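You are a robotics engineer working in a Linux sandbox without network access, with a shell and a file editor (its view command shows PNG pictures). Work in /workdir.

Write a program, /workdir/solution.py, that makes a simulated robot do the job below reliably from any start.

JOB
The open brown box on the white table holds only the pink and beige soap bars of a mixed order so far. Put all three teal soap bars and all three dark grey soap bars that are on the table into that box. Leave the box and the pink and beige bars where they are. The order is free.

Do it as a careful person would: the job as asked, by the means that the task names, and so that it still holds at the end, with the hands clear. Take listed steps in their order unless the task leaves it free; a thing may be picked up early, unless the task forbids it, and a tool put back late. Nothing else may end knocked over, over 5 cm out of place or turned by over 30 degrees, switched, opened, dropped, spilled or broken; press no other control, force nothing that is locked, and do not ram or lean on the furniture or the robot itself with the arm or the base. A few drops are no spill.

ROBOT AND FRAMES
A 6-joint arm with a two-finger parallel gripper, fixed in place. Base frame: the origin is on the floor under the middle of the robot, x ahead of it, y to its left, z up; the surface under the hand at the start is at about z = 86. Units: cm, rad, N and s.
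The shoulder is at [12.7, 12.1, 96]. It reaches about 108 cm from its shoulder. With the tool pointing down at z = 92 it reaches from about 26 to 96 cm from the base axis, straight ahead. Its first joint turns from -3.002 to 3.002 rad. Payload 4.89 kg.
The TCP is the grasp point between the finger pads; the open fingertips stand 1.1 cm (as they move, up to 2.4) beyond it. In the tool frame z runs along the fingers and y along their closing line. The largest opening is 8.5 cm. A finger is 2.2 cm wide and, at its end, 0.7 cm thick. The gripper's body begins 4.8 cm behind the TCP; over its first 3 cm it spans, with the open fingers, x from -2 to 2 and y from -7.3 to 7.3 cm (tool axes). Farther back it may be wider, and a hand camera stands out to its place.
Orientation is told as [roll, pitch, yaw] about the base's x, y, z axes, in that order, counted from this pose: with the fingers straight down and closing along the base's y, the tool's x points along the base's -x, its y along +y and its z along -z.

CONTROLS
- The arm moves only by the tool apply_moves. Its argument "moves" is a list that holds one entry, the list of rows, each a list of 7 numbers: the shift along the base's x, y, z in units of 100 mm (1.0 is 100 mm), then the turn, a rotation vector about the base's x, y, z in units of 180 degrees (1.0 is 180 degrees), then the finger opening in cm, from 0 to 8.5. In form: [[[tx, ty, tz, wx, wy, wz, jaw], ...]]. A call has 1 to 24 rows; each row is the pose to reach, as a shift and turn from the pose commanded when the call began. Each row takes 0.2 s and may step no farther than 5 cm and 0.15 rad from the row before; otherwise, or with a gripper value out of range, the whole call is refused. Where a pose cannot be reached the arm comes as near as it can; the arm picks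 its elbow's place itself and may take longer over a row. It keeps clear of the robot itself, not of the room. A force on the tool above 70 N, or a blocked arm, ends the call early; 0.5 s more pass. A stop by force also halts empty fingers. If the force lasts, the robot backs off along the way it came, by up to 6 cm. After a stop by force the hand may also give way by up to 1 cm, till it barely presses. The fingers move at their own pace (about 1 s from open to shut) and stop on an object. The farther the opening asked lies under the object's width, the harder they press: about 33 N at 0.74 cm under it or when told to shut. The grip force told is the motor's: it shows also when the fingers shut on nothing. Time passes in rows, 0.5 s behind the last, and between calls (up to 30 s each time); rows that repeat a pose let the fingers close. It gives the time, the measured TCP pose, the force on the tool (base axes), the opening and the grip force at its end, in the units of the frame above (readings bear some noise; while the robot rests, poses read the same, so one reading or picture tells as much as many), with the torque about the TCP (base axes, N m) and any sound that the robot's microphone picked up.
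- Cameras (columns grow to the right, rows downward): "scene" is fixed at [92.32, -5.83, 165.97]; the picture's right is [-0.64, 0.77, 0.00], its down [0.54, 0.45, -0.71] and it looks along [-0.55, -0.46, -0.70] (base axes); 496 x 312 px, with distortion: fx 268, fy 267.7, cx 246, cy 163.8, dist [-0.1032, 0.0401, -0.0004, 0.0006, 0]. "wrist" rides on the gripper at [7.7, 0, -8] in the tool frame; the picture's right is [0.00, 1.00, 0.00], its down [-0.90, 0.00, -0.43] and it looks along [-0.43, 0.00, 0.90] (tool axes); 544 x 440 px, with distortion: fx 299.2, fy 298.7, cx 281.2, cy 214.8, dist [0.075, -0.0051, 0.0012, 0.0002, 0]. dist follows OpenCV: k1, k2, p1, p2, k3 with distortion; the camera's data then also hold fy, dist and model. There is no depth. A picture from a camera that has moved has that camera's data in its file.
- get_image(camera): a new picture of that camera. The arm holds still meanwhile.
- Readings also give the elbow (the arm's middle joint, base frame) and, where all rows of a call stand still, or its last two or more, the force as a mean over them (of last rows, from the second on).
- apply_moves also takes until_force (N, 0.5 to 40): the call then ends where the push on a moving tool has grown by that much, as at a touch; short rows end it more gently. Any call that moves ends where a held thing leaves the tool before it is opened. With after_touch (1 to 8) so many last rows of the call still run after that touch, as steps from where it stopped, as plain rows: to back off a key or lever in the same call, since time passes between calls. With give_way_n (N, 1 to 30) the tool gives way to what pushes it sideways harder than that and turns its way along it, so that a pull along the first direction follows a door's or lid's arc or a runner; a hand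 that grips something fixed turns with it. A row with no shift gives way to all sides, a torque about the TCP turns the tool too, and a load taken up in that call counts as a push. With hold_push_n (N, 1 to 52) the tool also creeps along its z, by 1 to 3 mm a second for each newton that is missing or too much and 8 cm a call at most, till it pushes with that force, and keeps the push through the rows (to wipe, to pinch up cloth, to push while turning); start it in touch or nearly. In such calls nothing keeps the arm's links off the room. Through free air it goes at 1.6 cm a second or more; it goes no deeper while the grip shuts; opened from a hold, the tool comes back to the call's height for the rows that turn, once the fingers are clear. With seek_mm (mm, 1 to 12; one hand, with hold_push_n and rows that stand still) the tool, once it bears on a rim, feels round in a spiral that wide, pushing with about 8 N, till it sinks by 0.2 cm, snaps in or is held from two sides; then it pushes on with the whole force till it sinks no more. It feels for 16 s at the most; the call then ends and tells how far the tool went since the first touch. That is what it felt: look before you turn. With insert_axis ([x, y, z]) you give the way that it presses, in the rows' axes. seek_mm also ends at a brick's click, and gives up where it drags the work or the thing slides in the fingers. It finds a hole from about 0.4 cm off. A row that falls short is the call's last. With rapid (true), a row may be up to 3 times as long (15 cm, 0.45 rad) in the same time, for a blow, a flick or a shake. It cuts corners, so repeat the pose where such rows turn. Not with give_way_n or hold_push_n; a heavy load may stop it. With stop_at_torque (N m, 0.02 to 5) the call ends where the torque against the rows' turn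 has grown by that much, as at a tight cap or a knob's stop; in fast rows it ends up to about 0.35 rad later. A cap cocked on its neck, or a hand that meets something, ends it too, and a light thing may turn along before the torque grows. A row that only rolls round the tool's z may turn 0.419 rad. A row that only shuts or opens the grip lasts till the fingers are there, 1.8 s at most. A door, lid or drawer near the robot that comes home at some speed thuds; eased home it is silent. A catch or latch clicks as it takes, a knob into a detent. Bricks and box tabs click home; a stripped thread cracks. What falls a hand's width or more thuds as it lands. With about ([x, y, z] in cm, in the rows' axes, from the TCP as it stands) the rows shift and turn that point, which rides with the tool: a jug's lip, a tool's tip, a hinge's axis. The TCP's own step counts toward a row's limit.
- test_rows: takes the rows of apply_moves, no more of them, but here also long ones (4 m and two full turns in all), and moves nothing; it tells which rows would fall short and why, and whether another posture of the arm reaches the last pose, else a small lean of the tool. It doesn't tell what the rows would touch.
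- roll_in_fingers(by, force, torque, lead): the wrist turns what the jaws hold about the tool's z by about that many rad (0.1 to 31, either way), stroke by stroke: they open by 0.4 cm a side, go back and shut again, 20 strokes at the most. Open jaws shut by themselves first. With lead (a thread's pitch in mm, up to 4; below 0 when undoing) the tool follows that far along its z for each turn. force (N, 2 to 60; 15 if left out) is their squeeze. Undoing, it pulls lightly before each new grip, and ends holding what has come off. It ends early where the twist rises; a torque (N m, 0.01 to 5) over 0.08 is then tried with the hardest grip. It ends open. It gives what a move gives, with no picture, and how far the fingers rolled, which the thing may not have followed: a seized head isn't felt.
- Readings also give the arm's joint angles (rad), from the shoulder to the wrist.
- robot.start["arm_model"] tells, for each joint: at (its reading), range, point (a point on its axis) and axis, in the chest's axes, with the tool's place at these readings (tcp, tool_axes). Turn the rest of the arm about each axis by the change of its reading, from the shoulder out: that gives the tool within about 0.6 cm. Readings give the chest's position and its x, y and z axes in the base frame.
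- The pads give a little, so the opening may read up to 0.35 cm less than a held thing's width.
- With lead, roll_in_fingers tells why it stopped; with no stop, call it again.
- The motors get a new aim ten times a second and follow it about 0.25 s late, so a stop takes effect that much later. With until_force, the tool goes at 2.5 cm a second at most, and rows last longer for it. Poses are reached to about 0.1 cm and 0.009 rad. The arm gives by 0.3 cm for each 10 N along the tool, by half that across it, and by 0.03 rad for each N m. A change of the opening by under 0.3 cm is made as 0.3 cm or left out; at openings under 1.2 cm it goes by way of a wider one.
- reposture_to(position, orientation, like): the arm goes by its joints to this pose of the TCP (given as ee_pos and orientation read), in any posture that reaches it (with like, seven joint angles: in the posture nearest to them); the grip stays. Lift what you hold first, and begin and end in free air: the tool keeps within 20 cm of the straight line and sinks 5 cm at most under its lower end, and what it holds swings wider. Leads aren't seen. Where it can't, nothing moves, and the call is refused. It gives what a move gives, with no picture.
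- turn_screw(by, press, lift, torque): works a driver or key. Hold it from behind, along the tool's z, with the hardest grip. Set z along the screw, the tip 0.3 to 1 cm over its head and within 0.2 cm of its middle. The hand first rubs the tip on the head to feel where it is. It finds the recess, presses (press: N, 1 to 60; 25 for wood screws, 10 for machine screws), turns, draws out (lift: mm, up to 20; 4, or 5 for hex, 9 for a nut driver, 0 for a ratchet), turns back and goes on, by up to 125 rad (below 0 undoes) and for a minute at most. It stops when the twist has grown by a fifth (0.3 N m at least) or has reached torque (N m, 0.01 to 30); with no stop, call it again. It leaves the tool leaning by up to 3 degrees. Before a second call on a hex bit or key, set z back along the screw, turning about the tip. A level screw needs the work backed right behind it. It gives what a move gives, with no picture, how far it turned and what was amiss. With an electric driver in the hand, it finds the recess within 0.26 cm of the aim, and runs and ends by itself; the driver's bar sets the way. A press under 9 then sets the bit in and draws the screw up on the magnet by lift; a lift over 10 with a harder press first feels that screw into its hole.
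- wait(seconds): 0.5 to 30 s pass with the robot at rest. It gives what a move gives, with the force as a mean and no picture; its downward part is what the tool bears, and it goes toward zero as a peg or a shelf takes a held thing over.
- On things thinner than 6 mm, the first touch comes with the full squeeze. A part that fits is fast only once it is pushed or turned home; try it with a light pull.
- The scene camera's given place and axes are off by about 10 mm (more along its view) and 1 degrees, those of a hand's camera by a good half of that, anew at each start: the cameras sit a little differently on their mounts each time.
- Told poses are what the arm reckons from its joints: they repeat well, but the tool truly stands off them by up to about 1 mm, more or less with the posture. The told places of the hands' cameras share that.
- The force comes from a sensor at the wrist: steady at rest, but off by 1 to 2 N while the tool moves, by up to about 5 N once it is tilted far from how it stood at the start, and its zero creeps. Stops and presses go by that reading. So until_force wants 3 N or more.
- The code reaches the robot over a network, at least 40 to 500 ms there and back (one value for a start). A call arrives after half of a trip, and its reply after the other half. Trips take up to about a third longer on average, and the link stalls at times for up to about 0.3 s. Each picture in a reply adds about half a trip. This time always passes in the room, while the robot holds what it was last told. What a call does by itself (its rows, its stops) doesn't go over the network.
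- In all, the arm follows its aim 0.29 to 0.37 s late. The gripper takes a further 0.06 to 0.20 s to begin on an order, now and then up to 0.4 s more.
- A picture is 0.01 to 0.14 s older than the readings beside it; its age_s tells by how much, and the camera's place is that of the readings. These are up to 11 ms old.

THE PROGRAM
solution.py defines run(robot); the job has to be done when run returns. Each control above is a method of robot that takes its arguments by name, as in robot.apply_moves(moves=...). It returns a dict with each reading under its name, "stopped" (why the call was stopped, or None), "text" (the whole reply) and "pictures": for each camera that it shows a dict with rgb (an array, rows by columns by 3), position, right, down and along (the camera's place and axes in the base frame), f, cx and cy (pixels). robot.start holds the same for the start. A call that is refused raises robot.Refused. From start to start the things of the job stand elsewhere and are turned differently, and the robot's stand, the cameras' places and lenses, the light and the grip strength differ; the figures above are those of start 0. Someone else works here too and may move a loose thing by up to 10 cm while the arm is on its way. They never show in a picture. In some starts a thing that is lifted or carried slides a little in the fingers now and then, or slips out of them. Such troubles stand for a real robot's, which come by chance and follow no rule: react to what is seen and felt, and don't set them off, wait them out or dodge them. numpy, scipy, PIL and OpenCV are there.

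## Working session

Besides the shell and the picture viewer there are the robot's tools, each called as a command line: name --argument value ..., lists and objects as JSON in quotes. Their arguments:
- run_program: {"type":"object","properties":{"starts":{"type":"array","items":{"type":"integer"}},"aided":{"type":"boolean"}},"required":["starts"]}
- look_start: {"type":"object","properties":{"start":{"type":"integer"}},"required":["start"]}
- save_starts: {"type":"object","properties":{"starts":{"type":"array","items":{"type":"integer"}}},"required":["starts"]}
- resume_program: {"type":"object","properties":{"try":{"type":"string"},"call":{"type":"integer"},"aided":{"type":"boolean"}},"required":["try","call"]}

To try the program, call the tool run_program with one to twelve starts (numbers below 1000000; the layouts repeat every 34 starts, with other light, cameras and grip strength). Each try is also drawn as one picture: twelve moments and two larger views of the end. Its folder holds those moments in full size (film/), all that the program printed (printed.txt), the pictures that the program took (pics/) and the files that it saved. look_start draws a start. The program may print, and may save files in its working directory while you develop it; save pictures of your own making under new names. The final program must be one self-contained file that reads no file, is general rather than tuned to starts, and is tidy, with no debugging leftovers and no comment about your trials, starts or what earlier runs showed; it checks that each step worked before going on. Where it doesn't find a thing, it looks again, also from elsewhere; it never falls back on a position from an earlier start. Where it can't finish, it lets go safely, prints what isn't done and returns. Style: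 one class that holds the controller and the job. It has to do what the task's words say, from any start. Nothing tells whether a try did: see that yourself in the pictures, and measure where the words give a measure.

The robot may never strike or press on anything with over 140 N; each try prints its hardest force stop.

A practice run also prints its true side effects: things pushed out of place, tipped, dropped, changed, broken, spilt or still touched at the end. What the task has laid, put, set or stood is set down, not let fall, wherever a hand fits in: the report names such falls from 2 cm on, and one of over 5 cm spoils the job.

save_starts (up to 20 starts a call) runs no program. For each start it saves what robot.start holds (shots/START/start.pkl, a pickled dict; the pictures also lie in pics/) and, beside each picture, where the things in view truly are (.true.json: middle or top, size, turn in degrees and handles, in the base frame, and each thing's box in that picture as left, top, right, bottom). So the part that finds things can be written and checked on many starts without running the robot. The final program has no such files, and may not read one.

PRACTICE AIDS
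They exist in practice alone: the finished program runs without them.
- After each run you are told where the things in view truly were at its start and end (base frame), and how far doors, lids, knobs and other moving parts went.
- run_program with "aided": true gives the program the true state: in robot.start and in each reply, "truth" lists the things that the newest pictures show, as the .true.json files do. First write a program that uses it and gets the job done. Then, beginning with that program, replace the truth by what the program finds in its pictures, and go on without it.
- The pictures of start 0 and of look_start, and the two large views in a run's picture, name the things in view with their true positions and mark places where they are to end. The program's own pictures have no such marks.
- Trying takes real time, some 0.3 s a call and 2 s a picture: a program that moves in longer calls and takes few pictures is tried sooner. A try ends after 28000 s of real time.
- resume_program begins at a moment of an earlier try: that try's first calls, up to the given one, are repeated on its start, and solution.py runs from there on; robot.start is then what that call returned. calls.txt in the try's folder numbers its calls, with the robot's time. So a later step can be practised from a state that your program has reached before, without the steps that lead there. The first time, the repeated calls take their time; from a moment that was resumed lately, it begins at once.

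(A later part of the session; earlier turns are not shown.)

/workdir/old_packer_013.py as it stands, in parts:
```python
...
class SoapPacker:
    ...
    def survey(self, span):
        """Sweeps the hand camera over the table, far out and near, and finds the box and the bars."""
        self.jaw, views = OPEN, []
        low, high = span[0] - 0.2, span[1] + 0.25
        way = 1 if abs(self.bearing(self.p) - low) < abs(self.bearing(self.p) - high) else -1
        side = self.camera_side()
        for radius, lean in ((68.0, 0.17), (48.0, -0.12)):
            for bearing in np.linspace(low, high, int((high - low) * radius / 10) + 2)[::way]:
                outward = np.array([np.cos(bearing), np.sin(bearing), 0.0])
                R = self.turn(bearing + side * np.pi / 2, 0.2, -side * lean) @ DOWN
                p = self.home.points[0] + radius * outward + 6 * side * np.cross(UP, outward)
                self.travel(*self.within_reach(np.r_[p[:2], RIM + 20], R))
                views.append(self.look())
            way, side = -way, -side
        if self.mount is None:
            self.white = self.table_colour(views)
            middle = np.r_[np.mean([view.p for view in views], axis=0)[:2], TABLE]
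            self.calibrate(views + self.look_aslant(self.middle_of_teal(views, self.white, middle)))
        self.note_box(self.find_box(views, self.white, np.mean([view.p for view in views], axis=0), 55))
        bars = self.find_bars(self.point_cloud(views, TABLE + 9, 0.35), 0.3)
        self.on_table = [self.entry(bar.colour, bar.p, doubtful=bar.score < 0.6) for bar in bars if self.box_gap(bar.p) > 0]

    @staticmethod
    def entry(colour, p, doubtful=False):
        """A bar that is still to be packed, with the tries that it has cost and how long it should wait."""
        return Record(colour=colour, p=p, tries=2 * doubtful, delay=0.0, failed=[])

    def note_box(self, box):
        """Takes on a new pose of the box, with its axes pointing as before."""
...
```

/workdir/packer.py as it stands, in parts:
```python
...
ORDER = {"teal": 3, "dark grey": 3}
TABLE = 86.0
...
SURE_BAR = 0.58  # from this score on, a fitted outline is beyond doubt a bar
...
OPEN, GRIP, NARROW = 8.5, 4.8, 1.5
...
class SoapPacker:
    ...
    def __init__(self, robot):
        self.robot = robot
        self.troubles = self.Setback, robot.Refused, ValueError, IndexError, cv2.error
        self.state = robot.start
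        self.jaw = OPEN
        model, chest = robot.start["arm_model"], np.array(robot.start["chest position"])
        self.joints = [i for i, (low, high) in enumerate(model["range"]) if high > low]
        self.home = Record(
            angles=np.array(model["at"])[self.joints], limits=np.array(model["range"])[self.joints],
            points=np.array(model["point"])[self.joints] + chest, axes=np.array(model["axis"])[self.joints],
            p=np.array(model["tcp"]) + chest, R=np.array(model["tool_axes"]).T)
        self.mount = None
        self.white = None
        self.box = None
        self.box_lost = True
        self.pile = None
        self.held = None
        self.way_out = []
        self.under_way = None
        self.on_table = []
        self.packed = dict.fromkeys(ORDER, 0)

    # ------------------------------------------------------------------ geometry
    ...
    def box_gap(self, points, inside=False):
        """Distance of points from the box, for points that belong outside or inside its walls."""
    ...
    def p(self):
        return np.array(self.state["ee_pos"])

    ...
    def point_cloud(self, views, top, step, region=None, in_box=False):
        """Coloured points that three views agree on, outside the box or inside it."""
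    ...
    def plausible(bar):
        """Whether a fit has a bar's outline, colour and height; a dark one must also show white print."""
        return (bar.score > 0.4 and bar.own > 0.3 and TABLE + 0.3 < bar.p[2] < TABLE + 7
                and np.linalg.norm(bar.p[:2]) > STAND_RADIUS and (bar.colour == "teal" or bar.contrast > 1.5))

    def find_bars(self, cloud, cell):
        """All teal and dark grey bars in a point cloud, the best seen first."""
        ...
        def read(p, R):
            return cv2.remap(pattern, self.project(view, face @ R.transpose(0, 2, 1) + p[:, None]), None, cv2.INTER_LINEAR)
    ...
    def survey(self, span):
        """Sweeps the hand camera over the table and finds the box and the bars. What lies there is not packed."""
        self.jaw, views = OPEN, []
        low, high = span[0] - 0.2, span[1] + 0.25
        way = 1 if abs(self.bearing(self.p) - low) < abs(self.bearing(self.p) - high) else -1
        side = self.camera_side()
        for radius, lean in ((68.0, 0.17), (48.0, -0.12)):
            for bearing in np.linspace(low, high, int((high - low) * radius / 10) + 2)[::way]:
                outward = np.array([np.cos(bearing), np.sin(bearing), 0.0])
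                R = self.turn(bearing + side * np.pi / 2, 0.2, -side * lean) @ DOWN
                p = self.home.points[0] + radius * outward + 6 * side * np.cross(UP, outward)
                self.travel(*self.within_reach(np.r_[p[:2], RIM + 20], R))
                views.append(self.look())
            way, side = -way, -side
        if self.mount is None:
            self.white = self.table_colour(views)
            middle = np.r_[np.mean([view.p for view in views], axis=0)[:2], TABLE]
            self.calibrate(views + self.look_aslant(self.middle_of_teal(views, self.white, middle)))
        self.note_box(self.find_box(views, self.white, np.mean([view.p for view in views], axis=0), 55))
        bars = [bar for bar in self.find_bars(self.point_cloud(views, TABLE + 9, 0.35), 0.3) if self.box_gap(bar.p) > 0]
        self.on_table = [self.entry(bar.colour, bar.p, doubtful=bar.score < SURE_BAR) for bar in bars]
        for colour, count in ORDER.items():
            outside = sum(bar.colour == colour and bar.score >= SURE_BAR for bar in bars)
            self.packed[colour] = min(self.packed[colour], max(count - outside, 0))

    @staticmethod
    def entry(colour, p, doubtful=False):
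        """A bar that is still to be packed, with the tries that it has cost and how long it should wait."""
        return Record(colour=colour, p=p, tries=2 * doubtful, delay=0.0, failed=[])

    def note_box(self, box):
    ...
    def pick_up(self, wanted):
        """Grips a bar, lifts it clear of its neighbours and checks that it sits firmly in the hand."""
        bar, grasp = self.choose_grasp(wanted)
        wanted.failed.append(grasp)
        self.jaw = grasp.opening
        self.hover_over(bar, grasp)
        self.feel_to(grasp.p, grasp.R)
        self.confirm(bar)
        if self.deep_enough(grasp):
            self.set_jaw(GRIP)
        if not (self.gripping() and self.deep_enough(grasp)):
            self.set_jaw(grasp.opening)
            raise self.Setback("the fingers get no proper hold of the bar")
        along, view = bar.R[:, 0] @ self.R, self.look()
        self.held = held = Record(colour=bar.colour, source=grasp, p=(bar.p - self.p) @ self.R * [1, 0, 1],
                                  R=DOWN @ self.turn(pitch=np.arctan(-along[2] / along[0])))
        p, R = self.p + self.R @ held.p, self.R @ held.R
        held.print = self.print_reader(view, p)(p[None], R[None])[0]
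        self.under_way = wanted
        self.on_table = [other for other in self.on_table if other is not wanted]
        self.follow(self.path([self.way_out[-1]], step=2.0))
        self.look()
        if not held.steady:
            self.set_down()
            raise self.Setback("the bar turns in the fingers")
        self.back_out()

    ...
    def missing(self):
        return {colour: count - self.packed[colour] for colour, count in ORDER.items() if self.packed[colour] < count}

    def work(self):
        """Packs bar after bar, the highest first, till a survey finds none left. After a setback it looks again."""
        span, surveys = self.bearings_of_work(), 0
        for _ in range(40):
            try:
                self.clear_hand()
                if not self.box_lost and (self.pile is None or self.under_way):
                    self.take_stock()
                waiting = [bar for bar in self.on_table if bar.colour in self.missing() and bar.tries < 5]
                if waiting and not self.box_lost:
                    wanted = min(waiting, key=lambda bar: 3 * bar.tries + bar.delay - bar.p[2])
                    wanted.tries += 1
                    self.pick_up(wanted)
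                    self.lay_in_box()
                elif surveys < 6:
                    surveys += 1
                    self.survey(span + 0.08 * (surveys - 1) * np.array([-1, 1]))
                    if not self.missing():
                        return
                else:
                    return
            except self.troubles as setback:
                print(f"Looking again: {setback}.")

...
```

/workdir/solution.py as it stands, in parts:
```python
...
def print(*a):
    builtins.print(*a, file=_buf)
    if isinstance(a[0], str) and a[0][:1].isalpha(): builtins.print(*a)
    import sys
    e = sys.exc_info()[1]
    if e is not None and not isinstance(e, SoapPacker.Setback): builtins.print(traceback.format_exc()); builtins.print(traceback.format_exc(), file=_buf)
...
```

```bash
cd /workdir; cat runs/01[2-6]_*/dev.txt | grep " bar dark" | sed 's/.*grey \[ *\([^]]*\)\].*s=\([0-9.]*\) own.*/\1 \2/' | awk '{print $3, $4, $1, $2}' | sort -n | head -14
python3 - <<'E'
s=open('packer.py').read()
def rep(a,b,n=1):
    global s
    assert s.count(a)==n,(s.count(a),a)
    s=s.replace(a,b)
rep('TABLE + 0.3 < bar.p[2] < TABLE + 7','TABLE + 0.6 < bar.p[2] < TABLE + 7')
rep('''        bars = [bar for bar in self.find_bars(self.point_cloud(views, TABLE + 9, 0.35), 0.3) if self.box_gap(bar.p) > 0]
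        self.on_table = [self.entry(bar.colour, bar.p, doubtful=bar.score < SURE_BAR) for bar in bars]
        for colour, count in ORDER.items():
            outside = sum(bar.colour == colour and bar.score >= SURE_BAR for bar in bars)
            self.packed[colour] = min(self.packed[colour], max(count - outside, 0))

    @staticmethod
    def entry(colour, p, doubtful=False):
        """A bar that is still to be packed, with the tries that it has cost and how long it should wait."""
        return Record(colour=colour, p=p, tries=2 * doubtful, delay=0.0, failed=[])
''','''        bars = self.find_bars(self.point_cloud(views, TABLE + 9, 0.35), 0.3)
        self.on_table = [self.entry(bar) for bar in bars if self.box_gap(bar.p) > 0]
        self.surveyed = True

    @staticmethod
    def entry(bar):
        """A bar that is still to be packed, with the tries that it has cost and how long it should wait."""
        return Record(colour=bar.colour, p=bar.p, tries=0 if bar.score >= SURE_BAR else 2, delay=0.0, failed=[])
''')
rep('''finds the box and the bars. What lies there is not packed."""''','''finds the box and the bars outside it."""''')
rep('''        self.on_table = []
''','''        self.on_table = []
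        self.surveyed = False
''')
rep('''        self.under_way = wanted
''','''        self.under_way, self.surveyed = wanted, False
''')
rep('''        return {colour: count - self.packed[colour] for colour, count in ORDER.items() if self.packed[colour] < count}
''','''        """Per colour, how many bars were not seen to arrive in the box or are still seen outside it."""
        outside = [bar.colour for bar in self.on_table]
        counts = {colour: max(count - self.packed[colour], outside.count(colour)) for colour, count in ORDER.items()}
        return {colour: count for colour, count in counts.items() if count}
''')
rep('if bar.colour in self.missing() and bar.tries < 5]','if bar.tries < 5]')
rep('''                elif surveys < 6:
                    surveys += 1
                    self.survey(span + 0.08 * (surveys - 1) * np.array([-1, 1]))
                    if not self.missing():
                        return
''','''                elif surveys < 6 and (self.missing() or not self.surveyed):
                    surveys += 1
                    self.survey(span + 0.08 * (surveys - 1) * np.array([-1, 1]))
''')
open('packer.py','w').write(s)
E
sed -n '/# -* the job/,$p' packer.py
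```

```text
86.31 0.48 42.96 -104.74
86.31 0.51 35.57 -86.54
86.31 0.58 35.01 -83.35
86.37 0.45 39.93 -96.24
86.86 0.79 37.46 -68.56
86.87 0.77 27.31 -34.85
86.89 0.66 24.4 -27.77
86.91 0.87 33.65 -74.06
86.94 0.72 30.18 -39.02
86.94 0.76 23.89 -31.24
86.96 0.77 26.42 -27.82
86.97 0.70 25.62 -21.42
86.97 0.74 38.82 -79.78
86.97 0.76 32.43 -25.24
    # ------------------------------------------------------------------ the job

    def confirm(self, bar):
        """Checks in a new picture that a bar still lies as it was measured."""
        found = self.match_print(self.look(), bar, (2.0, 1.0, 0.01, 0, 0, 0.1))
        if found.likeness < SAME_PRINT or np.linalg.norm(found.move[:2]) > 0.6 or abs(found.move[5]) > 0.08:
            raise self.Setback(f"a {bar.colour} bar has been moved")
        bar.p, bar.R = found.p, found.R

    def deep_enough(self, grasp):
        """False if a finger rests on something and holds the hand short of the grasp."""
        return (grasp.p - self.p) @ grasp.R[:, 2] < max(grasp.bite - 0.4, 0.25)

    def hover_over(self, bar, way):
        """Brings the hand to the start of its approach and checks that the bar is still there."""
        if not self.travel(way.hover, way.R):
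            self.pile = None
            raise self.Setback("the hand does not get over the bar")
        self.confirm(bar)
        self.way_out.append((way.hover, way.R))

    def slide(self, bar, way):
        """Draws a bar over the table with the fingertips on its back."""
        self.hover_over(bar, way)
        self.set_jaw(NARROW)
        self.feel_to(way.p + way.R[:, 2] * 1.0, way.R, gentle=2.0)
        if not self.state["stopped"] or (way.p - self.p) @ way.R[:, 2] > 0.8:
            raise self.Setback("the fingertips do not come to rest on the bar")
        pressed = self.p - UP * 0.15
        self.follow([(pressed + share * way.shift, way.R) for share in np.linspace(0, 1, 21)], touch=25.0)
        self.way_out = [(way.exit + self.p - way.p - way.shift, way.R)]
        self.back_out()

    def choose_grasp(self, wanted):
        """Measures a bar and plans its grasp. One that lies awkwardly is first drawn into the open."""
        for slides in range(3):
            bar = self.measure_bar(wanted)
            grasp = self.plan_grasp(bar, wanted.failed)
            way = self.plan_slide(bar) if slides < 2 and (grasp is None or grasp.cost > 2.5) else None
            if way is None:
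                break
            self.slide(bar, way)
            wanted.p = bar.p + way.shift
        if grasp is None:
            raise self.Setback(f"the fingers have no room at a {bar.colour} bar")
        wanted.delay = grasp.cost
        if grasp.cost > 1.9 and wanted.tries == 1 and any(other.tries == 0 for other in self.on_table):
            raise self.Setback(f"a {bar.colour} bar is hemmed in, others go first")
        return bar, grasp

    def pick_up(self, wanted):
        """Grips a bar, lifts it clear of its neighbours and checks that it sits firmly in the hand."""
        bar, grasp = self.choose_grasp(wanted)
        wanted.failed.append(grasp)
        self.jaw = grasp.opening
        self.hover_over(bar, grasp)
        self.feel_to(grasp.p, grasp.R)
        self.confirm(bar)
        if self.deep_enough(grasp):
            self.set_jaw(GRIP)
        if not (self.gripping() and self.deep_enough(grasp)):
            self.set_jaw(grasp.opening)
            raise self.Setback("the fingers get no proper hold of the bar")
        along, view = bar.R[:, 0] @ self.R, self.look()
        self.held = held = Record(colour=bar.colour, source=grasp, p=(bar.p - self.p) @ self.R * [1, 0, 1],
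                                  R=DOWN @ self.turn(pitch=np.arctan(-along[2] / along[0])))
        p, R = self.p + self.R @ held.p, self.R @ held.R
        held.print = self.print_reader(view, p)(p[None], R[None])[0]
        self.under_way, self.surveyed = wanted, False
        self.on_table = [other for other in self.on_table if other is not wanted]
        self.follow(self.path([self.way_out[-1]], step=2.0))
        self.look()
        if not held.steady:
            self.set_down()
            raise self.Setback("the bar turns in the fingers")
        self.back_out()

    def lay_in_box(self):
        """Carries the held bar to the box, checks the box and the hold, and sets the bar down in it."""
        failed = []
        for attempt in range(4):
            yaw = self.lean_and_yaw(self.plan_laying(failed).R)[1]
            self.travel(*self.within_reach(np.r_[self.box.p[:2], CARRY_HEIGHT], self.turn(yaw, 0.2) @ DOWN))
            if not self.box_in_place(self.look()):
                self.locate_box(yaw, 4.0, RIM + 18)
            way = self.plan_laying(failed)
            self.lower_to(way)
            if self.state["stopped"] and self.p[2] - way.p[2] < 1.4 + 0.2 * attempt:
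                self.let_go()
                return
            failed.append(way)
            self.back_out()
        raise self.Setback("the bar finds no rest in the box")

    def lower_to(self, way):
        """Lowers the held bar till it touches. It feels its way for the last stretch, or throughout if it has turned."""
        above, near = (np.r_[way.p[:2], TRAVEL_HEIGHT - 1], way.R), (way.p + UP * 2.5, way.R)
        self.way_out = [above]
        if self.held.steady:
            clear = self.follow(self.path([above, near], step=3.0))
        else:
            clear = self.travel(*above) and self.feel_to(*near, gentle=0)
        if clear:
            self.feel_to(way.p - UP * 3.0, way.R, gentle=4.2)

    def let_go(self):
        self.release()
        self.set_jaw(BAR[1] + 1.0)
        self.back_out()

    def release(self):
        """Notes where the held bar leaves the hand."""
        self.under_way.p = np.r_[(self.p + self.R @ self.held.p)[:2], TABLE + BAR[2] / 2]
        self.held = None

    def set_down(self):
        """From the start of its grasp's approach, lowers the held bar back to where it lay."""
        if self.feel_to(self.held.source.p, self.R):
            self.feel_to(self.p - UP * 4.0, self.R, gentle=4.0)
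        self.let_go()

    def clear_hand(self):
        """Withdraws the hand; a bar that is still held goes back to where it lay."""
        self.back_out()
        if self.held:
            grasp = self.held.source
            self.travel(grasp.hover, grasp.R)
            self.way_out.append((self.p, self.R))
            self.set_down()

    def take_stock(self):
        """Looks into the box. The last bar counts as packed if the pile has grown, else it is looked for."""
        before, self.pile = self.pile, self.measure_pile()
        bar, self.under_way = self.under_way, None
        if bar is None:
            return
        if self.growth(before, self.pile) > 0.55 * BAR[0] * BAR[1]:
            self.packed[bar.colour] += 1
        else:
            bar.delay = -6.0  # it may have fallen on others, so it goes next
            self.on_table.append(bar)

    @staticmethod
    def growth(before, after):
        """The area over which a height map has risen by about a bar's thickness or more."""
        risen = (after.z - before.z > 1.2).astype(np.uint8)
        return cv2.morphologyEx(risen, cv2.MORPH_OPEN, np.ones((9, 9))).sum() * after.cell ** 2

    def missing(self):
        """Per colour, how many bars were not seen to arrive in the box or are still seen outside it."""
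        outside = [bar.colour for bar in self.on_table]
        counts = {colour: max(count - self.packed[colour], outside.count(colour)) for colour, count in ORDER.items()}
        return {colour: count for colour, count in counts.items() if count}

    def work(self):
        """Packs bar after bar, the highest first, till a survey finds none left. After a setback it looks again."""
        span, surveys = self.bearings_of_work(), 0
        for _ in range(40):
            try:
                self.clear_hand()
                if not self.box_lost and (self.pile is None or self.under_way):
                    self.take_stock()
                waiting = [bar for bar in self.on_table if bar.tries < 5]
                if waiting and not self.box_lost:
                    wanted = min(waiting, key=lambda bar: 3 * bar.tries + bar.delay - bar.p[2])
                    wanted.tries += 1
                    self.pick_up(wanted)
                    self.lay_in_box()
                elif surveys < 6 and (self.missing() or not self.surveyed):
                    surveys += 1
                    self.survey(span + 0.08 * (surveys - 1) * np.array([-1, 1]))
                else:
                    return
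            except self.troubles as setback:
                print(f"Looking again: {setback}.")

    def run(self):
        self.work()
        for _ in range(3):
            try:
                self.clear_hand()
                break
            except self.troubles as setback:
                print(f"Withdrawing again: {setback}.")
        for colour, count in self.missing().items():
            print(f"Not done: {count} {colour} bar(s) not seen to be in the box.")
        if not self.missing():
            print("Done: all teal and dark grey bars lie in the box.")


def run(robot):
    SoapPacker(robot).run()
```

```bash
cd /workdir; python3 - <<'E'
import re
s=open('packer.py').read()
for n in re.findall(r'def (\w+)',s)+re.findall(r'^([A-Z_]+)\b',s,re.M):
    if len(re.findall(r'\b'+n+r'\b',s))<2: print('unused',n)
print([l.strip() for l in s.split('\n') if '#' in l and '-----' not in l])
E
python3 -m pyflakes packer.py 2>&1 | head; cp packer.py solution.py; sed -n 1,72p solution.py; grep -n "open(\|pickle\|truth\|print(" solution.py; md5sum solution.py
```

```text
unused __init__
['SURE_BAR = 0.58  # from this score on, a fitted outline is beyond doubt a bar', "# Where the print on a bar's upper face is read, and how alike two readings of it must be.", '# The box: height of the rim, and half sizes of the rim outside, the mouth and the floor inside.', "# The hand: its pose for zero angles, the camera's place, the open fingers in the picture.", 'if short:  # steps back, so that the arm does not stay wedged at the end of its range', 'if self.held and self.held.colour == "teal":  # its print can be faint, so its edges and hue count too', 'bar.delay = -6.0  # it may have fallen on others, so it goes next']
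python3.13: No module named pyflakes
"""Puts the teal and the dark grey soap bars from the table into the open brown box.

The hand camera surveys the table and calibrates its own mount. Each bar is then measured by
stereo from close by, gripped across its width, checked in the hand and set down by touch on
the lowest free place in the box. Lengths are in cm, angles in rad, all in the base frame.
"""
import itertools
import re
from types import SimpleNamespace as Record

import cv2
import numpy as np
from scipy import ndimage
from scipy.optimize import least_squares, minimize
from scipy.spatial.transform import Rotation

ORDER = {"teal": 3, "dark grey": 3}
TABLE = 86.0
BAR = np.array([11.5, 6.1, 2.1])
SURE_BAR = 0.58  # from this score on, a fitted outline is beyond doubt a bar

# Where the print on a bar's upper face is read, and how alike two readings of it must be.
FACE = np.dstack(np.meshgrid(np.linspace(-4.3, 4.3, 44), np.linspace(-2.3, 2.3, 24), 1.0))
WHOLE_FACE = np.dstack(np.meshgrid(np.linspace(-5.4, 5.4, 55), np.linspace(-2.9, 2.9, 30), 1.0))
SAME_PRINT = 0.41

# The box: height of the rim, and half sizes of the rim outside, the mouth and the floor inside.
RIM = TABLE + 14.0
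BOX_RIM = np.array([14.25, 10.45])
BOX_MOUTH = np.array([13.2, 9.4])
BOX_FLOOR = np.array([11.9, 8.0])
STACK_OFFSET = 4.2

# The hand: its pose for zero angles, the camera's place, the open fingers in the picture.
DOWN = np.diag([-1.0, 1.0, -1.0])
CAMERA, CAMERA_AXIS = np.array([7.7, 0.0, -8.0]), np.array([-0.43, 0.0, 0.9])
FINGERS_IN_VIEW = [
    [(0, 335), (30, 330), (100, 245), (165, 243), (175, 310), (115, 440), (0, 440)],
    [(544, 335), (525, 330), (455, 245), (385, 243), (375, 310), (435, 440), (544, 440)],
]
OPEN, GRIP, NARROW = 8.5, 4.8, 1.5
STAND_RADIUS, SWING = 21.0, 1.83
TRAVEL_HEIGHT, CARRY_HEIGHT = RIM + 6.0, RIM + 13.0
UP = np.array([0.0, 0.0, 1.0])


class SoapPacker:
    """Arm control, vision and the job."""

    class Setback(Exception):
        """A step did not work; the job looks again and goes on."""

    def __init__(self, robot):
        self.robot = robot
        self.troubles = self.Setback, robot.Refused, ValueError, IndexError, cv2.error
        self.state = robot.start
        self.jaw = OPEN
        model, chest = robot.start["arm_model"], np.array(robot.start["chest position"])
        self.joints = [i for i, (low, high) in enumerate(model["range"]) if high > low]
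        self.home = Record(
            angles=np.array(model["at"])[self.joints], limits=np.array(model["range"])[self.joints],
            points=np.array(model["point"])[self.joints] + chest, axes=np.array(model["axis"])[self.joints],
            p=np.array(model["tcp"]) + chest, R=np.array(model["tool_axes"]).T)
        self.mount = None
        self.white = None
        self.box = None
        self.box_lost = True
        self.pile = None
        self.held = None
        self.way_out = []
        self.under_way = None
        self.on_table = []
317:            found = self.match_print(view, bar, (2.8, 0.01, 1.2, 0, 0.48, 0.01))
674:    def learn_print(self, bar, views):
682:    def match_print(self, view, bar, ranges):
863:                self.learn_print(bar, views)
1034:        found = self.match_print(self.look(), bar, (2.0, 1.0, 0.01, 0, 0, 0.1))
1204:                print(f"Looking again: {setback}.")
1213:                print(f"Withdrawing again: {setback}.")
1215:            print(f"Not done: {count} {colour} bar(s) not seen to be in the box.")
1217:            print("Done: all teal and dark grey bars lie in the box.")
b7d9f722cd3a5624fa66f4465cf58e83  solution.py
```

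run_program --starts '[102,103,104,105,106,107,108,109,110,111,112,113]'

```text
start 102: the program ran to its end; ended at 611 s after 360 calls; force stops 0; side effects: none; picture: runs/017_start102/film.png
truly, at the start (base frame, cm): soap bar middle [46.8, -67.7, 87.0], turned 64.0 degrees; storage box middle [21.9, -57.3, 93.0], turned -135.0 degrees; soap bar middle [33.4, -37.6, 87.0], turned 125.0 degrees; soap bar middle [59.8, -43.4, 89.1], turned -167.0 degrees; soap bar middle [65.4, -48.9, 89.1], turned 23.0 degrees; soap bar middle [76.6, -41.1, 89.1], turned 160.0 degrees; soap bar middle [69.4, -56.8, 88.6], turned 167.0 degrees; left box-two latch middle [32.4, -46.8, 98.2], turned to 170.0 degrees (shut 0.0, open 170.0); right box-two latch middle [11.4, -67.8, 98.2], turned to 170.0 degrees (shut 0.0, open 170.0); soap bar middle [23.6, -50.7, 87.3], turned -135.0 degrees; soap bar middle [28.5, -55.6, 87.3], turned -135.0 degrees; soap bar middle [15.3, -59.0, 87.3], turned -135.0 degrees; soap bar middle [20.2, -63.9, 87.3], turned -135.0 degrees
truly, at the end (base frame, cm): soap bar middle [19.8, -60.8, 91.5], turned 134.0 degrees; storage box middle [21.9, -57.3, 93.0], turned -135.0 degrees; soap bar middle [25.6, -55.1, 91.5], turned 134.0 degrees; soap bar middle [24.6, -54.4, 93.6], turned 135.0 degrees; soap bar middle [18.7, -60.2, 93.6], turned -46.0 degrees; soap bar middle [24.7, -54.4, 89.4], turned 135.0 degrees; soap bar middle [18.9, -60.4, 89.4], turned 134.0 degrees; right box-two latch middle [11.4, -67.8, 98.2], turned to 170.0 degrees (shut 0.0, open 170.0); left box-two latch middle [32.4, -46.8, 98.2], turned to 170.0 degrees (shut 0.0, open 170.0); soap bar middle [15.3, -59.0, 87.3], turned -135.0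 degrees; soap bar middle [23.6, -50.7, 87.3], turned -135.0 degrees; soap bar middle [20.3, -63.9, 87.3], turned -135.0 degrees; soap bar middle [28.5, -55.6, 87.3], turned -135.0 degrees
truly, parts that move: left box-two latch turns from 0 (shut) to 170 (open) degrees: 170 at the start, 170 to 170 on the way, 170 at the end; right box-two latch turns from 0 (shut) to 170 (open) degrees: 170 at the start, 170 to 170 on the way, 170 at the end
Looking again: a teal bar is hemmed in, others go first.
Looking again: a teal bar is hemmed in, others go first.
Done: all teal and dark grey bars lie in the box.

start 103: the program ran to its end; ended at 587 s after 325 calls; force stops 0; side effects: none; picture: runs/017_start103/film.png
truly, at the start (base frame, cm): soap bar middle [35.6, -71.8, 87.0], turned -72.0 degrees; storage box middle [14.9, -57.3, 93.0], turned -135.0 degrees; soap bar middle [20.6, -30.6, 87.0], turned -66.0 degrees; soap bar middle [52.7, -43.4, 89.1], turned -167.0 degrees; soap bar middle [58.3, -48.9, 89.1], turned 23.0 degrees; soap bar middle [69.5, -41.1, 89.1], turned 160.0 degrees; soap bar middle [62.3, -56.8, 88.6], turned 167.0 degrees; left box-two latch middle [25.4, -46.8, 98.2], turned to 170.0 degrees (shut 0.0, open 170.0)
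truly, at the end (base frame, cm): soap bar middle [18.0, -53.9, 93.6], turned 135.0 degrees; storage box middle [14.9, -57.3, 93.0], turned -135.0 degrees; soap bar middle [12.0, -60.1, 93.6], turned -46.0 degrees; soap bar middle [10.8, -59.1, 91.5], turned -45.0 degrees; soap bar middle [12.1, -60.2, 89.4], turned 135.0 degrees; soap bar middle [18.9, -55.3, 91.5], turned 134.0 degrees; left box-two latch middle [25.4, -46.8, 98.2], turned to 170.0 degrees (shut 0.0, open 170.0); right box-two latch middle [4.4, -67.8, 98.2], turned to 170.0 degrees (shut 0.0, open 170.0); soap bar middle [16.5, -50.7, 87.3], turned -135.0 degrees; soap bar middle [8.3, -59.0, 87.3], turned -135.0 degrees; soap bar middle [21.5, -55.6, 87.3], turned -135.0 degrees; soap bar middle [13.2, -63.9, 87.3], turned -135.0 degrees
truly, parts that move: left box-two latch turns from 0 (shut) to 170 (open) degrees: 170 at the start, 170 to 170 on the way, 170 at the end; right box-two latch turns from 0 (shut) to 170 (open) degrees: 170 at the start, 170 to 170 on the way, 170 at the end
Looking again: a dark grey bar has been moved.
Done: all teal and dark grey bars lie in the box.

start 104: the program ran to its end; ended at 664 s after 342 calls; force stops 0; side effects: none; picture: runs/017_start104/film.png
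truly, at the start (base frame, cm): soap bar middle [38.2, -82.6, 87.0], turned 152.0 degrees; storage box middle [21.9, -64.3, 93.0], turned -135.0 degrees; soap bar middle [33.1, -38.3, 87.0], turned -150.0 degrees; soap bar middle [59.8, -50.5, 89.1], turned -167.0 degrees; soap bar middle [65.4, -56.0, 89.1], turned 23.0 degrees; soap bar middle [76.6, -48.1, 89.1], turned 160.0 degrees; soap bar middle [69.4, -63.8, 88.6], turned 167.0 degrees; left box-two latch middle [32.4, -53.8, 98.2], turned to 170.0 degrees (shut 0.0, open 170.0); soap bar middle [23.6, -57.7, 87.3], turned -135.0 degrees
truly, at the end (base frame, cm): soap bar middle [19.9, -68.5, 91.5], turned 135.0 degrees; storage box middle [21.9, -64.3, 93.0], turned -135.0 degrees; soap bar middle [25.7, -62.0, 91.5], turned 136.0 degrees; soap bar middle [24.8, -61.2, 93.6], turned 135.0 degrees; soap bar middle [19.2, -68.3, 93.6], turned -45.0 degrees; soap bar middle [19.7, -68.1, 89.4], turned 135.0 degrees; soap bar middle [25.5, -62.1, 89.4], turned 135.0 degrees; left box-two latch middle [32.4, -53.8, 98.2], turned to 170.0 degrees (shut 0.0, open 170.0); right box-two latch middle [11.4, -74.8, 98.2], turned to 170.0 degrees (shut 0.0, open 170.0); soap bar middle [23.6, -57.7, 87.3], turned -135.0 degrees; soap bar middle [15.3, -66.0, 87.3], turned -135.0 degrees; soap bar middle [28.5, -62.7, 87.3], turned -135.0 degrees; soap bar middle [20.3, -70.9, 87.3], turned -135.0 degrees
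truly, parts that move: left box-two latch turns from 0 (shut) to 170 (open) degrees: 170 at the start, 170 to 170 on the way, 170 at the end; right box-two latch turns from 0 (shut) to 170 (open) degrees: 170 at the start, 170 to 170 on the way, 170 at the end
Looking again: a teal bar is hemmed in, others go first.
Looking again: a teal bar is hemmed in, others go first.
Looking again: a dark grey bar has been moved.
Done: all teal and dark grey bars lie in the box.

start 105: the program ran to its end; ended at 561 s after 339 calls; force stops 0; side effects: none; picture: runs/017_start105/film.png
truly, at the start (base frame, cm): soap bar middle [35.7, -76.5, 87.0], turned 48.0 degrees; storage box middle [18.4, -60.8, 93.0], turned -135.0 degrees; soap bar middle [28.4, -39.9, 87.0], turned -20.0 degrees; soap bar middle [56.3, -47.0, 89.1], turned -167.0 degrees; soap bar middle [61.9, -52.4, 89.1], turned 23.0 degrees; soap bar middle [73.0, -44.6, 89.1], turned 160.0 degrees; soap bar middle [65.9, -60.3, 88.6], turned 167.0 degrees; left box-two latch middle [28.9, -50.3, 98.2], turned to 170.0 degrees (shut 0.0, open 170.0); right box-two latch middle [7.9, -71.3, 98.2], turned to 170.0 degrees (shut 0.0, open 170.0); soap bar middle [20.1, -54.2, 87.3], turned -135.0 degrees; soap bar middle [11.8, -62.5, 87.3], turned -135.0 degrees; soap bar middle [25.0, -59.1, 87.3], turned -135.0 degrees; soap bar middle [16.7, -67.4, 87.3], turned -135.0 degrees
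truly, at the end (base frame, cm): soap bar middle [20.3, -56.5, 91.5], turned -46.0 degrees; storage box middle [18.4, -60.8, 93.0], turned -135.0 degrees; soap bar middle [15.8, -64.0, 91.5], turned -46.0 degrees; soap bar middle [15.4, -63.6, 93.6], turned 134.0 degrees; soap bar middle [21.4, -57.8, 93.6], turned -45.0 degrees; soap bar middle [15.3, -63.7, 89.4], turned 134.0 degrees; soap bar middle [21.9, -58.3, 89.4], turned 134.0 degrees; left box-two latch middle [28.9, -50.3, 98.2], turned to 170.0 degrees (shut 0.0, open 170.0); right box-two latch middle [7.9, -71.3, 98.2], turned to 170.0 degrees (shut 0.0, open 170.0); soap bar middle [20.1, -54.2, 87.3], turned -135.0 degrees; soap bar middle [11.8, -62.5, 87.3], turned -135.0 degrees; soap bar middle [25.0, -59.1, 87.3], turned -135.0 degrees; soap bar middle [16.7, -67.4, 87.3], turned -135.0 degrees
truly, parts that move: left box-two latch turns from 0 (shut) to 170 (open) degrees: 170 at the start, 170 to 170 on the way, 170 at the end; right box-two latch turns from 0 (shut) to 170 (open) degrees: 170 at the start, 170 to 170 on the way, 170 at the end
Looking again: a teal bar is hemmed in, others go first.
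Looking again: a teal bar is hemmed in, others go first.
Done: all teal and dark grey bars lie in the box.

start 106: the program ran to its end; ended at 563 s after 312 calls; force stops 0; side effects: none; picture: runs/017_start106/film.png
truly, at the start (base frame, cm): 
truly, at the end (base frame, cm): soap bar middle [12.3, -60.5, 91.5], turned -45.0 degrees; storage box middle [14.9, -57.3, 93.0], turned -135.0 degrees; soap bar middle [18.4, -54.9, 91.5], turned 135.0 degrees; soap bar middle [11.8, -60.4, 93.6], turned 134.0 degrees; soap bar middle [17.8, -54.5, 93.6], turned -45.0 degrees; soap bar middle [17.8, -54.2, 89.4], turned 136.0 degrees; soap bar middle [12.8, -60.4, 89.4], turned 134.0 degrees; left box-two latch middle [25.4, -46.8, 98.2], turned to 170.0 degrees (shut 0.0, open 170.0); right box-two latch middle [4.4, -67.8, 98.2], turned to 170.0 degrees (shut 0.0, open 170.0); soap bar middle [16.5, -50.7, 87.3], turned -135.0 degrees; soap bar middle [8.3, -59.0, 87.3], turned -135.0 degrees; soap bar middle [21.5, -55.6, 87.3], turned -135.0 degrees; soap bar middle [13.2, -63.9, 87.3], turned -135.0 degrees
truly, parts that move: right box-two latch turns from 0 (shut) to 170 (open) degrees: 170 at the start, 170 to 170 on the way, 170 at the end; left box-two latch turns from 0 (shut) to 170 (open) degrees: 170 at the start, 170 to 170 on the way, 170 at the end
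Looking again: a teal bar is hemmed in, others go first.
Looking again: a teal bar is hemmed in, others go first.
Done: all teal and dark grey bars lie in the box.

start 107: the program ran to its end; ended at 595 s after 320 calls; force stops 0; side effects: none; picture: runs/017_start107/film.png
truly, at the start (base frame, cm): soap bar middle [44.3, -74.5, 87.0], turned 92.0 degrees; storage box middle [29.0, -57.3, 93.0], turned -135.0 degrees; soap bar middle [29.4, -31.7, 87.0], turned -110.0 degrees; soap bar middle [66.9, -43.4, 89.1], turned -167.0 degrees; soap bar middle [72.5, -48.9, 89.1], turned 23.0 degrees; soap bar middle [83.6, -41.1, 89.1], turned 160.0 degrees; soap bar middle [76.5, -56.8, 88.6], turned 167.0 degrees; left box-two latch middle [39.5, -46.8, 98.2], turned to 170.0 degrees (shut 0.0, open 170.0)
truly, at the end (base frame, cm): soap bar middle [32.6, -55.1, 91.5], turned 135.0 degrees; storage box middle [29.0, -57.3, 93.0], turned -135.0 degrees; soap bar middle [26.9, -61.2, 91.5], turned -46.0 degrees; soap bar middle [31.8, -54.3, 93.6], turned 135.0 degrees; soap bar middle [25.5, -60.7, 93.6], turned -45.0 degrees; soap bar middle [32.6, -55.2, 89.4], turned 134.0 degrees; soap bar middle [26.6, -61.0, 89.4], turned 135.0 degrees; right box-two latch middle [18.5, -67.8, 98.2], turned to 170.0 degrees (shut 0.0, open 170.0); soap bar middle [22.4, -59.0, 87.3], turned -135.0 degrees; left box-two latch middle [39.5, -46.8, 98.2], turned to 170.0 degrees (shut 0.0, open 170.0); soap bar middle [30.7, -50.7, 87.3], turned -135.0 degrees; soap bar middle [27.3, -63.9, 87.3], turned -135.0 degrees; soap bar middle [35.6, -55.6, 87.3], turned -135.0 degrees
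truly, parts that move: left box-two latch turns from 0 (shut) to 170 (open) degrees: 170 at the start, 170 to 170 on the way, 170 at the end; right box-two latch turns from 0 (shut) to 170 (open) degrees: 170 at the start, 170 to 170 on the way, 170 at the end
Looking again: a teal bar is hemmed in, others go first.
Looking again: a teal bar is hemmed in, others go first.
Done: all teal and dark grey bars lie in the box.

start 108: the program ran to its end; ended at 567 s after 321 calls; force stops 0; side effects: none; picture: runs/017_start108/film.png
truly, at the start (base frame, cm): soap bar middle [34.2, -72.8, 87.0], turned -29.0 degrees; storage box middle [14.9, -57.3, 93.0], turned -135.0 degrees; soap bar middle [24.6, -31.4, 87.0], turned 71.0 degrees; soap bar middle [52.7, -43.4, 89.1], turned -167.0 degrees; soap bar middle [58.3, -48.9, 89.1], turned 23.0 degrees; soap bar middle [69.5, -41.1, 89.1], turned 160.0 degrees; soap bar middle [62.3, -56.8, 88.6], turned 167.0 degrees; left box-two latch middle [25.4, -46.8, 98.2], turned to 170.0 degrees (shut 0.0, open 170.0); right box-two latch middle [4.4, -67.8, 98.2], turned to 170.0 degrees (shut 0.0, open 170.0); soap bar middle [16.5, -50.7, 87.3], turned -135.0 degrees; soap bar middle [8.3, -59.0, 87.3], turned -135.0 degrees; soap bar middle [21.5, -55.6, 87.3], turned -135.0 degrees; soap bar middle [13.2, -63.9, 87.3], turned -135.0 degrees
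truly, at the end (base frame, cm): soap bar middle [12.5, -60.6, 91.5], turned -45.0 degrees; storage box middle [14.9, -57.3, 93.0], turned -135.0 degrees; soap bar middle [18.5, -54.8, 91.5], turned 134.0 degrees; soap bar middle [11.9, -60.2, 93.6], turned 135.0 degrees; soap bar middle [17.8, -54.5, 93.6], turned -45.0 degrees; soap bar middle [17.9, -54.2, 89.4], turned 135.0 degrees; soap bar middle [10.9, -59.2, 89.4], turned 135.0 degrees; left box-two latch middle [25.4, -46.8, 98.2], turned to 170.0 degrees (shut 0.0, open 170.0); right box-two latch middle [4.4, -67.8, 98.2], turned to 170.0 degrees (shut 0.0, open 170.0); soap bar middle [16.5, -50.7, 87.3], turned -135.0 degrees; soap bar middle [8.3, -59.0, 87.3], turned -135.0 degrees; soap bar middle [21.5, -55.6, 87.3], turned -135.0 degrees; soap bar middle [13.2, -63.9, 87.3], turned -135.0 degrees
truly, parts that move: left box-two latch turns from 0 (shut) to 170 (open) degrees: 170 at the start, 170 to 170 on the way, 170 at the end; right box-two latch turns from 0 (shut) to 170 (open) degrees: 170 at the start, 170 to 170 on the way, 170 at the end
Looking again: a teal bar is hemmed in, others go first.
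Looking again: a teal bar is hemmed in, others go first.
Done: all teal and dark grey bars lie in the box.

start 109: the program ran to its end; ended at 511 s after 324 calls; force stops 0; side effects: none; picture: runs/017_start109/film.png
truly, at the start (base frame, cm): 
truly, at the end (base frame, cm): soap bar middle [25.5, -55.0, 91.5], turned -45.0 degrees; storage box middle [21.9, -57.3, 93.0], turned -135.0 degrees; soap bar middle [18.4, -59.8, 91.5], turned 135.0 degrees; soap bar middle [24.8, -54.4, 93.6], turned 135.0 degrees; soap bar middle [18.8, -60.3, 93.6], turned -46.0 degrees; soap bar middle [19.0, -60.3, 89.4], turned 136.0 degrees; soap bar middle [25.5, -54.9, 89.4], turned 135.0 degrees; right box-two latch middle [11.4, -67.8, 98.2], turned to 170.0 degrees (shut 0.0, open 170.0); left box-two latch middle [32.4, -46.8, 98.2], turned to 170.0 degrees (shut 0.0, open 170.0); soap bar middle [15.3, -59.0, 87.3], turned -135.0 degrees; soap bar middle [23.6, -50.7, 87.3], turned -135.0 degrees; soap bar middle [20.3, -63.9, 87.3], turned -135.0 degrees; soap bar middle [28.5, -55.6, 87.3], turned -135.0 degrees
truly, parts that move: left box-two latch turns from 0 (shut) to 170 (open) degrees: 170 at the start, 170 to 170 on the way, 170 at the end; right box-two latch turns from 0 (shut) to 170 (open) degrees: 170 at the start, 170 to 170 on the way, 170 at the end
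Looking again: a teal bar is hemmed in, others go first.
Looking again: a teal bar is hemmed in, others go first.
Done: all teal and dark grey bars lie in the box.

start 110: the program ran to its end; ended at 516 s after 307 calls; force stops 0; side effects: none; picture: runs/017_start110/film.png
truly, at the start (base frame, cm): soap bar middle [44.1, -64.0, 87.0], turned -166.0 degrees; storage box middle [21.9, -50.2, 93.0], turned -135.0 degrees; soap bar middle [24.3, -19.4, 87.0], turned 152.0 degrees; soap bar middle [59.8, -36.4, 89.1], turned -167.0 degrees; soap bar middle [65.4, -41.8, 89.1], turned 23.0 degrees; soap bar middle [76.6, -34.0, 89.1], turned 160.0 degrees; soap bar middle [69.4, -49.7, 88.6], turned 167.0 degrees; left box-two latch middle [32.4, -39.7, 98.2], turned to 170.0 degrees (shut 0.0, open 170.0); right box-two latch middle [11.4, -60.7, 98.2], turned to 170.0 degrees (shut 0.0, open 170.0); soap bar middle [23.6, -43.6, 87.3], turned -135.0 degrees; soap bar middle [28.5, -48.5, 87.3], turned -135.0 degrees; soap bar middle [15.3, -51.9, 87.3], turned -135.0 degrees
truly, at the end (base frame, cm): soap bar middle [25.1, -48.3, 91.5], turned 136.0 degrees; storage box middle [21.9, -50.2, 93.0], turned -135.0 degrees; soap bar middle [18.9, -53.3, 93.6], turned 135.0 degrees; soap bar middle [25.1, -48.3, 89.4], turned 135.0 degrees; soap bar middle [24.9, -47.1, 93.6], turned -44.0 degrees; soap bar middle [18.9, -53.3, 91.5], turned 135.0 degrees; right box-two latch middle [11.4, -60.7, 98.2], turned to 170.0 degrees (shut 0.0, open 170.0); left box-two latch middle [32.4, -39.7, 98.2], turned to 170.0 degrees (shut 0.0, open 170.0); soap bar middle [15.3, -51.9, 87.3], turned -135.0 degrees; soap bar middle [20.3,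 -56.8, 87.3], turned -135.0 degrees; soap bar middle [23.6, -43.6, 87.3], turned -135.0 degrees; soap bar middle [28.5, -48.5, 87.3], turned -135.0 degrees
truly, parts that move: left box-two latch turns from 0 (shut) to 170 (open) degrees: 170 at the start, 170 to 170 on the way, 170 at the end; right box-two latch turns from 0 (shut) to 170 (open) degrees: 170 at the start, 170 to 170 on the way, 170 at the end
Looking again: a teal bar is hemmed in, others go first.
Done: all teal and dark grey bars lie in the box.

start 111: the program ran to its end; ended at 585 s after 322 calls; force stops 0; side effects: none; picture: runs/017_start111/film.png
truly, at the start (base frame, cm): soap bar middle [39.2, -74.5, 87.0], turned -12.0 degrees; storage box middle [18.4, -60.8, 93.0], turned -135.0 degrees; soap bar middle [30.1, -36.9, 87.0], turned -151.0 degrees; soap bar middle [56.3, -47.0, 89.1], turned -167.0 degrees; soap bar middle [61.9, -52.4, 89.1], turned 23.0 degrees; soap bar middle [73.0, -44.6, 89.1], turned 160.0 degrees; soap bar middle [65.9, -60.3, 88.6], turned 167.0 degrees; left box-two latch middle [28.9, -50.3, 98.2], turned to 170.0 degrees (shut 0.0, open 170.0); right box-two latch middle [7.9, -71.3, 98.2], turned to 170.0 degrees (shut 0.0, open 170.0); soap bar middle [20.1, -54.2, 87.3], turned -135.0 degrees; soap bar middle [25.0, -59.1, 87.3], turned -135.0 degrees; soap bar middle [11.8, -62.5, 87.3], turned -135.0 degrees; soap bar middle [16.7, -67.4, 87.3], turned -135.0 degrees
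truly, at the end (base frame, cm): soap bar middle [21.7, -57.8, 91.5], turned -45.0 degrees; storage box middle [18.4, -60.8, 93.0], turned -135.0 degrees; soap bar middle [15.7, -63.8, 91.5], turned 135.0 degrees; soap bar middle [15.4, -63.7, 93.6], turned 134.0 degrees; soap bar middle [21.3, -57.7, 93.6], turned -46.0 degrees; soap bar middle [15.4, -63.7, 89.4], turned 134.0 degrees; left box-two latch middle [28.9, -50.3, 98.2], turned to 170.0 degrees (shut 0.0, open 170.0); right box-two latch middle [7.9, -71.3, 98.2], turned to 170.0 degrees (shut 0.0, open 170.0); soap bar middle [20.1, -54.2, 87.3], turned -135.0 degrees; soap bar middle [11.8, -62.5, 87.3], turned -135.0 degrees; soap bar middle [25.0, -59.1, 87.3], turned -135.0 degrees; soap bar middle [16.7, -67.4, 87.3], turned -135.0 degrees
truly, parts that move: left box-two latch turns from 0 (shut) to 170 (open) degrees: 170 at the start, 170 to 170 on the way, 170 at the end; right box-two latch turns from 0 (shut) to 170 (open) degrees: 170 at the start, 170 to 170 on the way, 170 at the end
Looking again: a teal bar is hemmed in, others go first.
Looking again: a teal bar is hemmed in, others go first.
Done: all teal and dark grey bars lie in the box.

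start 112: the program ran to its end; ended at 601 s after 315 calls; force stops 0; side effects: none; picture: runs/017_start112/film.png
truly, at the start (base frame, cm): soap bar middle [39.5, -71.4, 87.0], turned 27.0 degrees; storage box middle [25.5, -53.7, 93.0], turned -135.0 degrees; soap bar middle [29.6, -29.1, 87.0], turned -62.0 degrees; soap bar middle [63.3, -39.9, 89.1], turned -167.0 degrees; soap bar middle [68.9, -45.4, 89.1], turned 23.0 degrees; soap bar middle [80.1, -37.5, 89.1], turned 160.0 degrees; soap bar middle [72.9, -53.2, 88.6], turned 167.0 degrees
truly, at the end (base frame, cm): soap bar middle [22.6, -56.5, 93.6], turned -46.0 degrees; storage box middle [25.5, -53.7, 93.0], turned -135.0 degrees; soap bar middle [27.0, -50.0, 91.5], turned 136.0 degrees; soap bar middle [28.8, -51.7, 89.4], turned 135.0 degrees; soap bar middle [28.6, -50.6, 93.6], turned -45.0 degrees; soap bar middle [22.5, -56.7, 89.4], turned 135.0 degrees; soap bar middle [23.1, -57.1, 91.5], turned 137.0 degrees; right box-two latch middle [15.0, -64.2, 98.2], turned to 170.0 degrees (shut 0.0, open 170.0); left box-two latch middle [36.0, -43.2, 98.2], turned to 170.0 degrees (shut 0.0, open 170.0); soap bar middle [18.9, -55.4, 87.3], turned -135.0 degrees; soap bar middle [27.1, -47.1, 87.3], turned -135.0 degrees; soap bar middle [23.8, -60.3, 87.3], turned -135.0 degrees; soap bar middle [32.1, -52.1, 87.3], turned -135.0 degrees
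truly, parts that move: left box-two latch turns from 0 (shut) to 170 (open) degrees: 170 at the start, 170 to 170 on the way, 170 at the end; right box-two latch turns from 0 (shut) to 170 (open) degrees: 170 at the start, 170 to 170 on the way, 170 at the end
Looking again: a teal bar is hemmed in, others go first.
Done: all teal and dark grey bars lie in the box.

start 113: the program ran to its end; ended at 542 s after 330 calls; force stops 0; side effects: none; picture: runs/017_start113/film.png
truly, at the start (base frame, cm): soap bar middle [39.3, -75.6, 87.0], turned 125.0 degrees; storage box middle [21.9, -57.3, 93.0], turned -135.0 degrees; soap bar middle [37.5, -33.9, 87.0], turned -141.0 degrees; soap bar middle [59.8, -43.4, 89.1], turned -167.0 degrees; soap bar middle [65.4, -48.9, 89.1], turned 23.0 degrees; soap bar middle [76.6, -41.1, 89.1], turned 160.0 degrees; soap bar middle [69.4, -56.8, 88.6], turned 167.0 degrees; left box-two latch middle [32.4, -46.8, 98.2], turned to 170.0 degrees (shut 0.0, open 170.0)
truly, at the end (base frame, cm): soap bar middle [19.0, -60.0, 93.6], turned 136.0 degrees; storage box middle [21.9, -57.3, 93.0], turned -135.0 degrees; soap bar middle [25.0, -54.3, 91.5], turned 135.0 degrees; soap bar middle [26.0, -55.3, 93.6], turned -44.0 degrees; soap bar middle [19.0, -60.1, 89.4], turned 135.0 degrees; soap bar middle [19.1, -60.1, 91.5], turned 134.0 degrees; right box-two latch middle [11.4, -67.8, 98.2], turned to 170.0 degrees (shut 0.0, open 170.0); left box-two latch middle [32.4, -46.8, 98.2], turned to 170.0 degrees (shut 0.0, open 170.0); soap bar middle [15.3, -59.0, 87.3], turned -135.0 degrees; soap bar middle [23.6, -50.7, 87.3], turned -135.0 degrees; soap bar middle [20.3, -63.9, 87.3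], turned -135.0 degrees; soap bar middle [28.5, -55.6, 87.3], turned -135.0 degrees
truly, parts that move: left box-two latch turns from 0 (shut) to 170 (open) degrees: 170 at the start, 170 to 170 on the way, 170 at the end; right box-two latch turns from 0 (shut) to 170 (open) degrees: 170 at the start, 170 to 170 on the way, 170 at the end
Looking again: a teal bar is hemmed in, others go first.
Looking again: a dark grey bar has been moved.
Done: all teal and dark grey bars lie in the box.
```

```bash
cd /workdir; grep -c "minimize" packer.py; sed -i 's/^from scipy.optimize import least_squares, minimize$/from scipy.optimize import least_squares/' packer.py; python3 - <<'E'
s=open('packer.py').read()
a='''OPEN, GRIP, NARROW = 8.5, 4.8, 1.5
STAND_RADIUS, SWING = 21.0, 1.83
'''
assert a in s
s=s.replace(a,'''OPEN, GRIP, NARROW = 8.5, 4.8, 1.5

# The arm: the room that its stand takes, how far its first joint may swing, and its heights in free air.
STAND_RADIUS, SWING = 21.0, 1.83
''')
open('packer.py','w').write(s)
E
cp packer.py solution.py; python3 -c "import solution"; md5sum solution.py; ls runs/017_start103/film | tail -4; cat > ends.py <<'E'
import sys,glob,cv2,numpy as np
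ims=[]
for d in sorted(glob.glob('runs/%s_*'%sys.argv[1])):
    im=cv2.imread(d+'/film.png')
    f=sorted(glob.glob(d+'/film/*'))
    f=[x for x in f if x.endswith(('.png','.jpg'))]
    im=cv2.resize(cv2.imread(f[-1]),(496,312)); im=(255*(im/255.)**0.8).astype(np.uint8)
    cv2.putText(im,d.split('start')[1],(5,22),0,0.8,(0,255,255),2); ims.append(im)
while len(ims)%3: ims.append(0*ims[0])
cv2.imwrite('tmp/a.png',np.vstack([np.hstack(ims[k:k+3]) for k in range(0,len(ims),3)]))
E
python3 ends.py 017
```

```text
1
6e5e9967347e351a47489dd39ff201ac  solution.py
08_311s.png
09_388s.png
10_488s.png
11_587s.png
```

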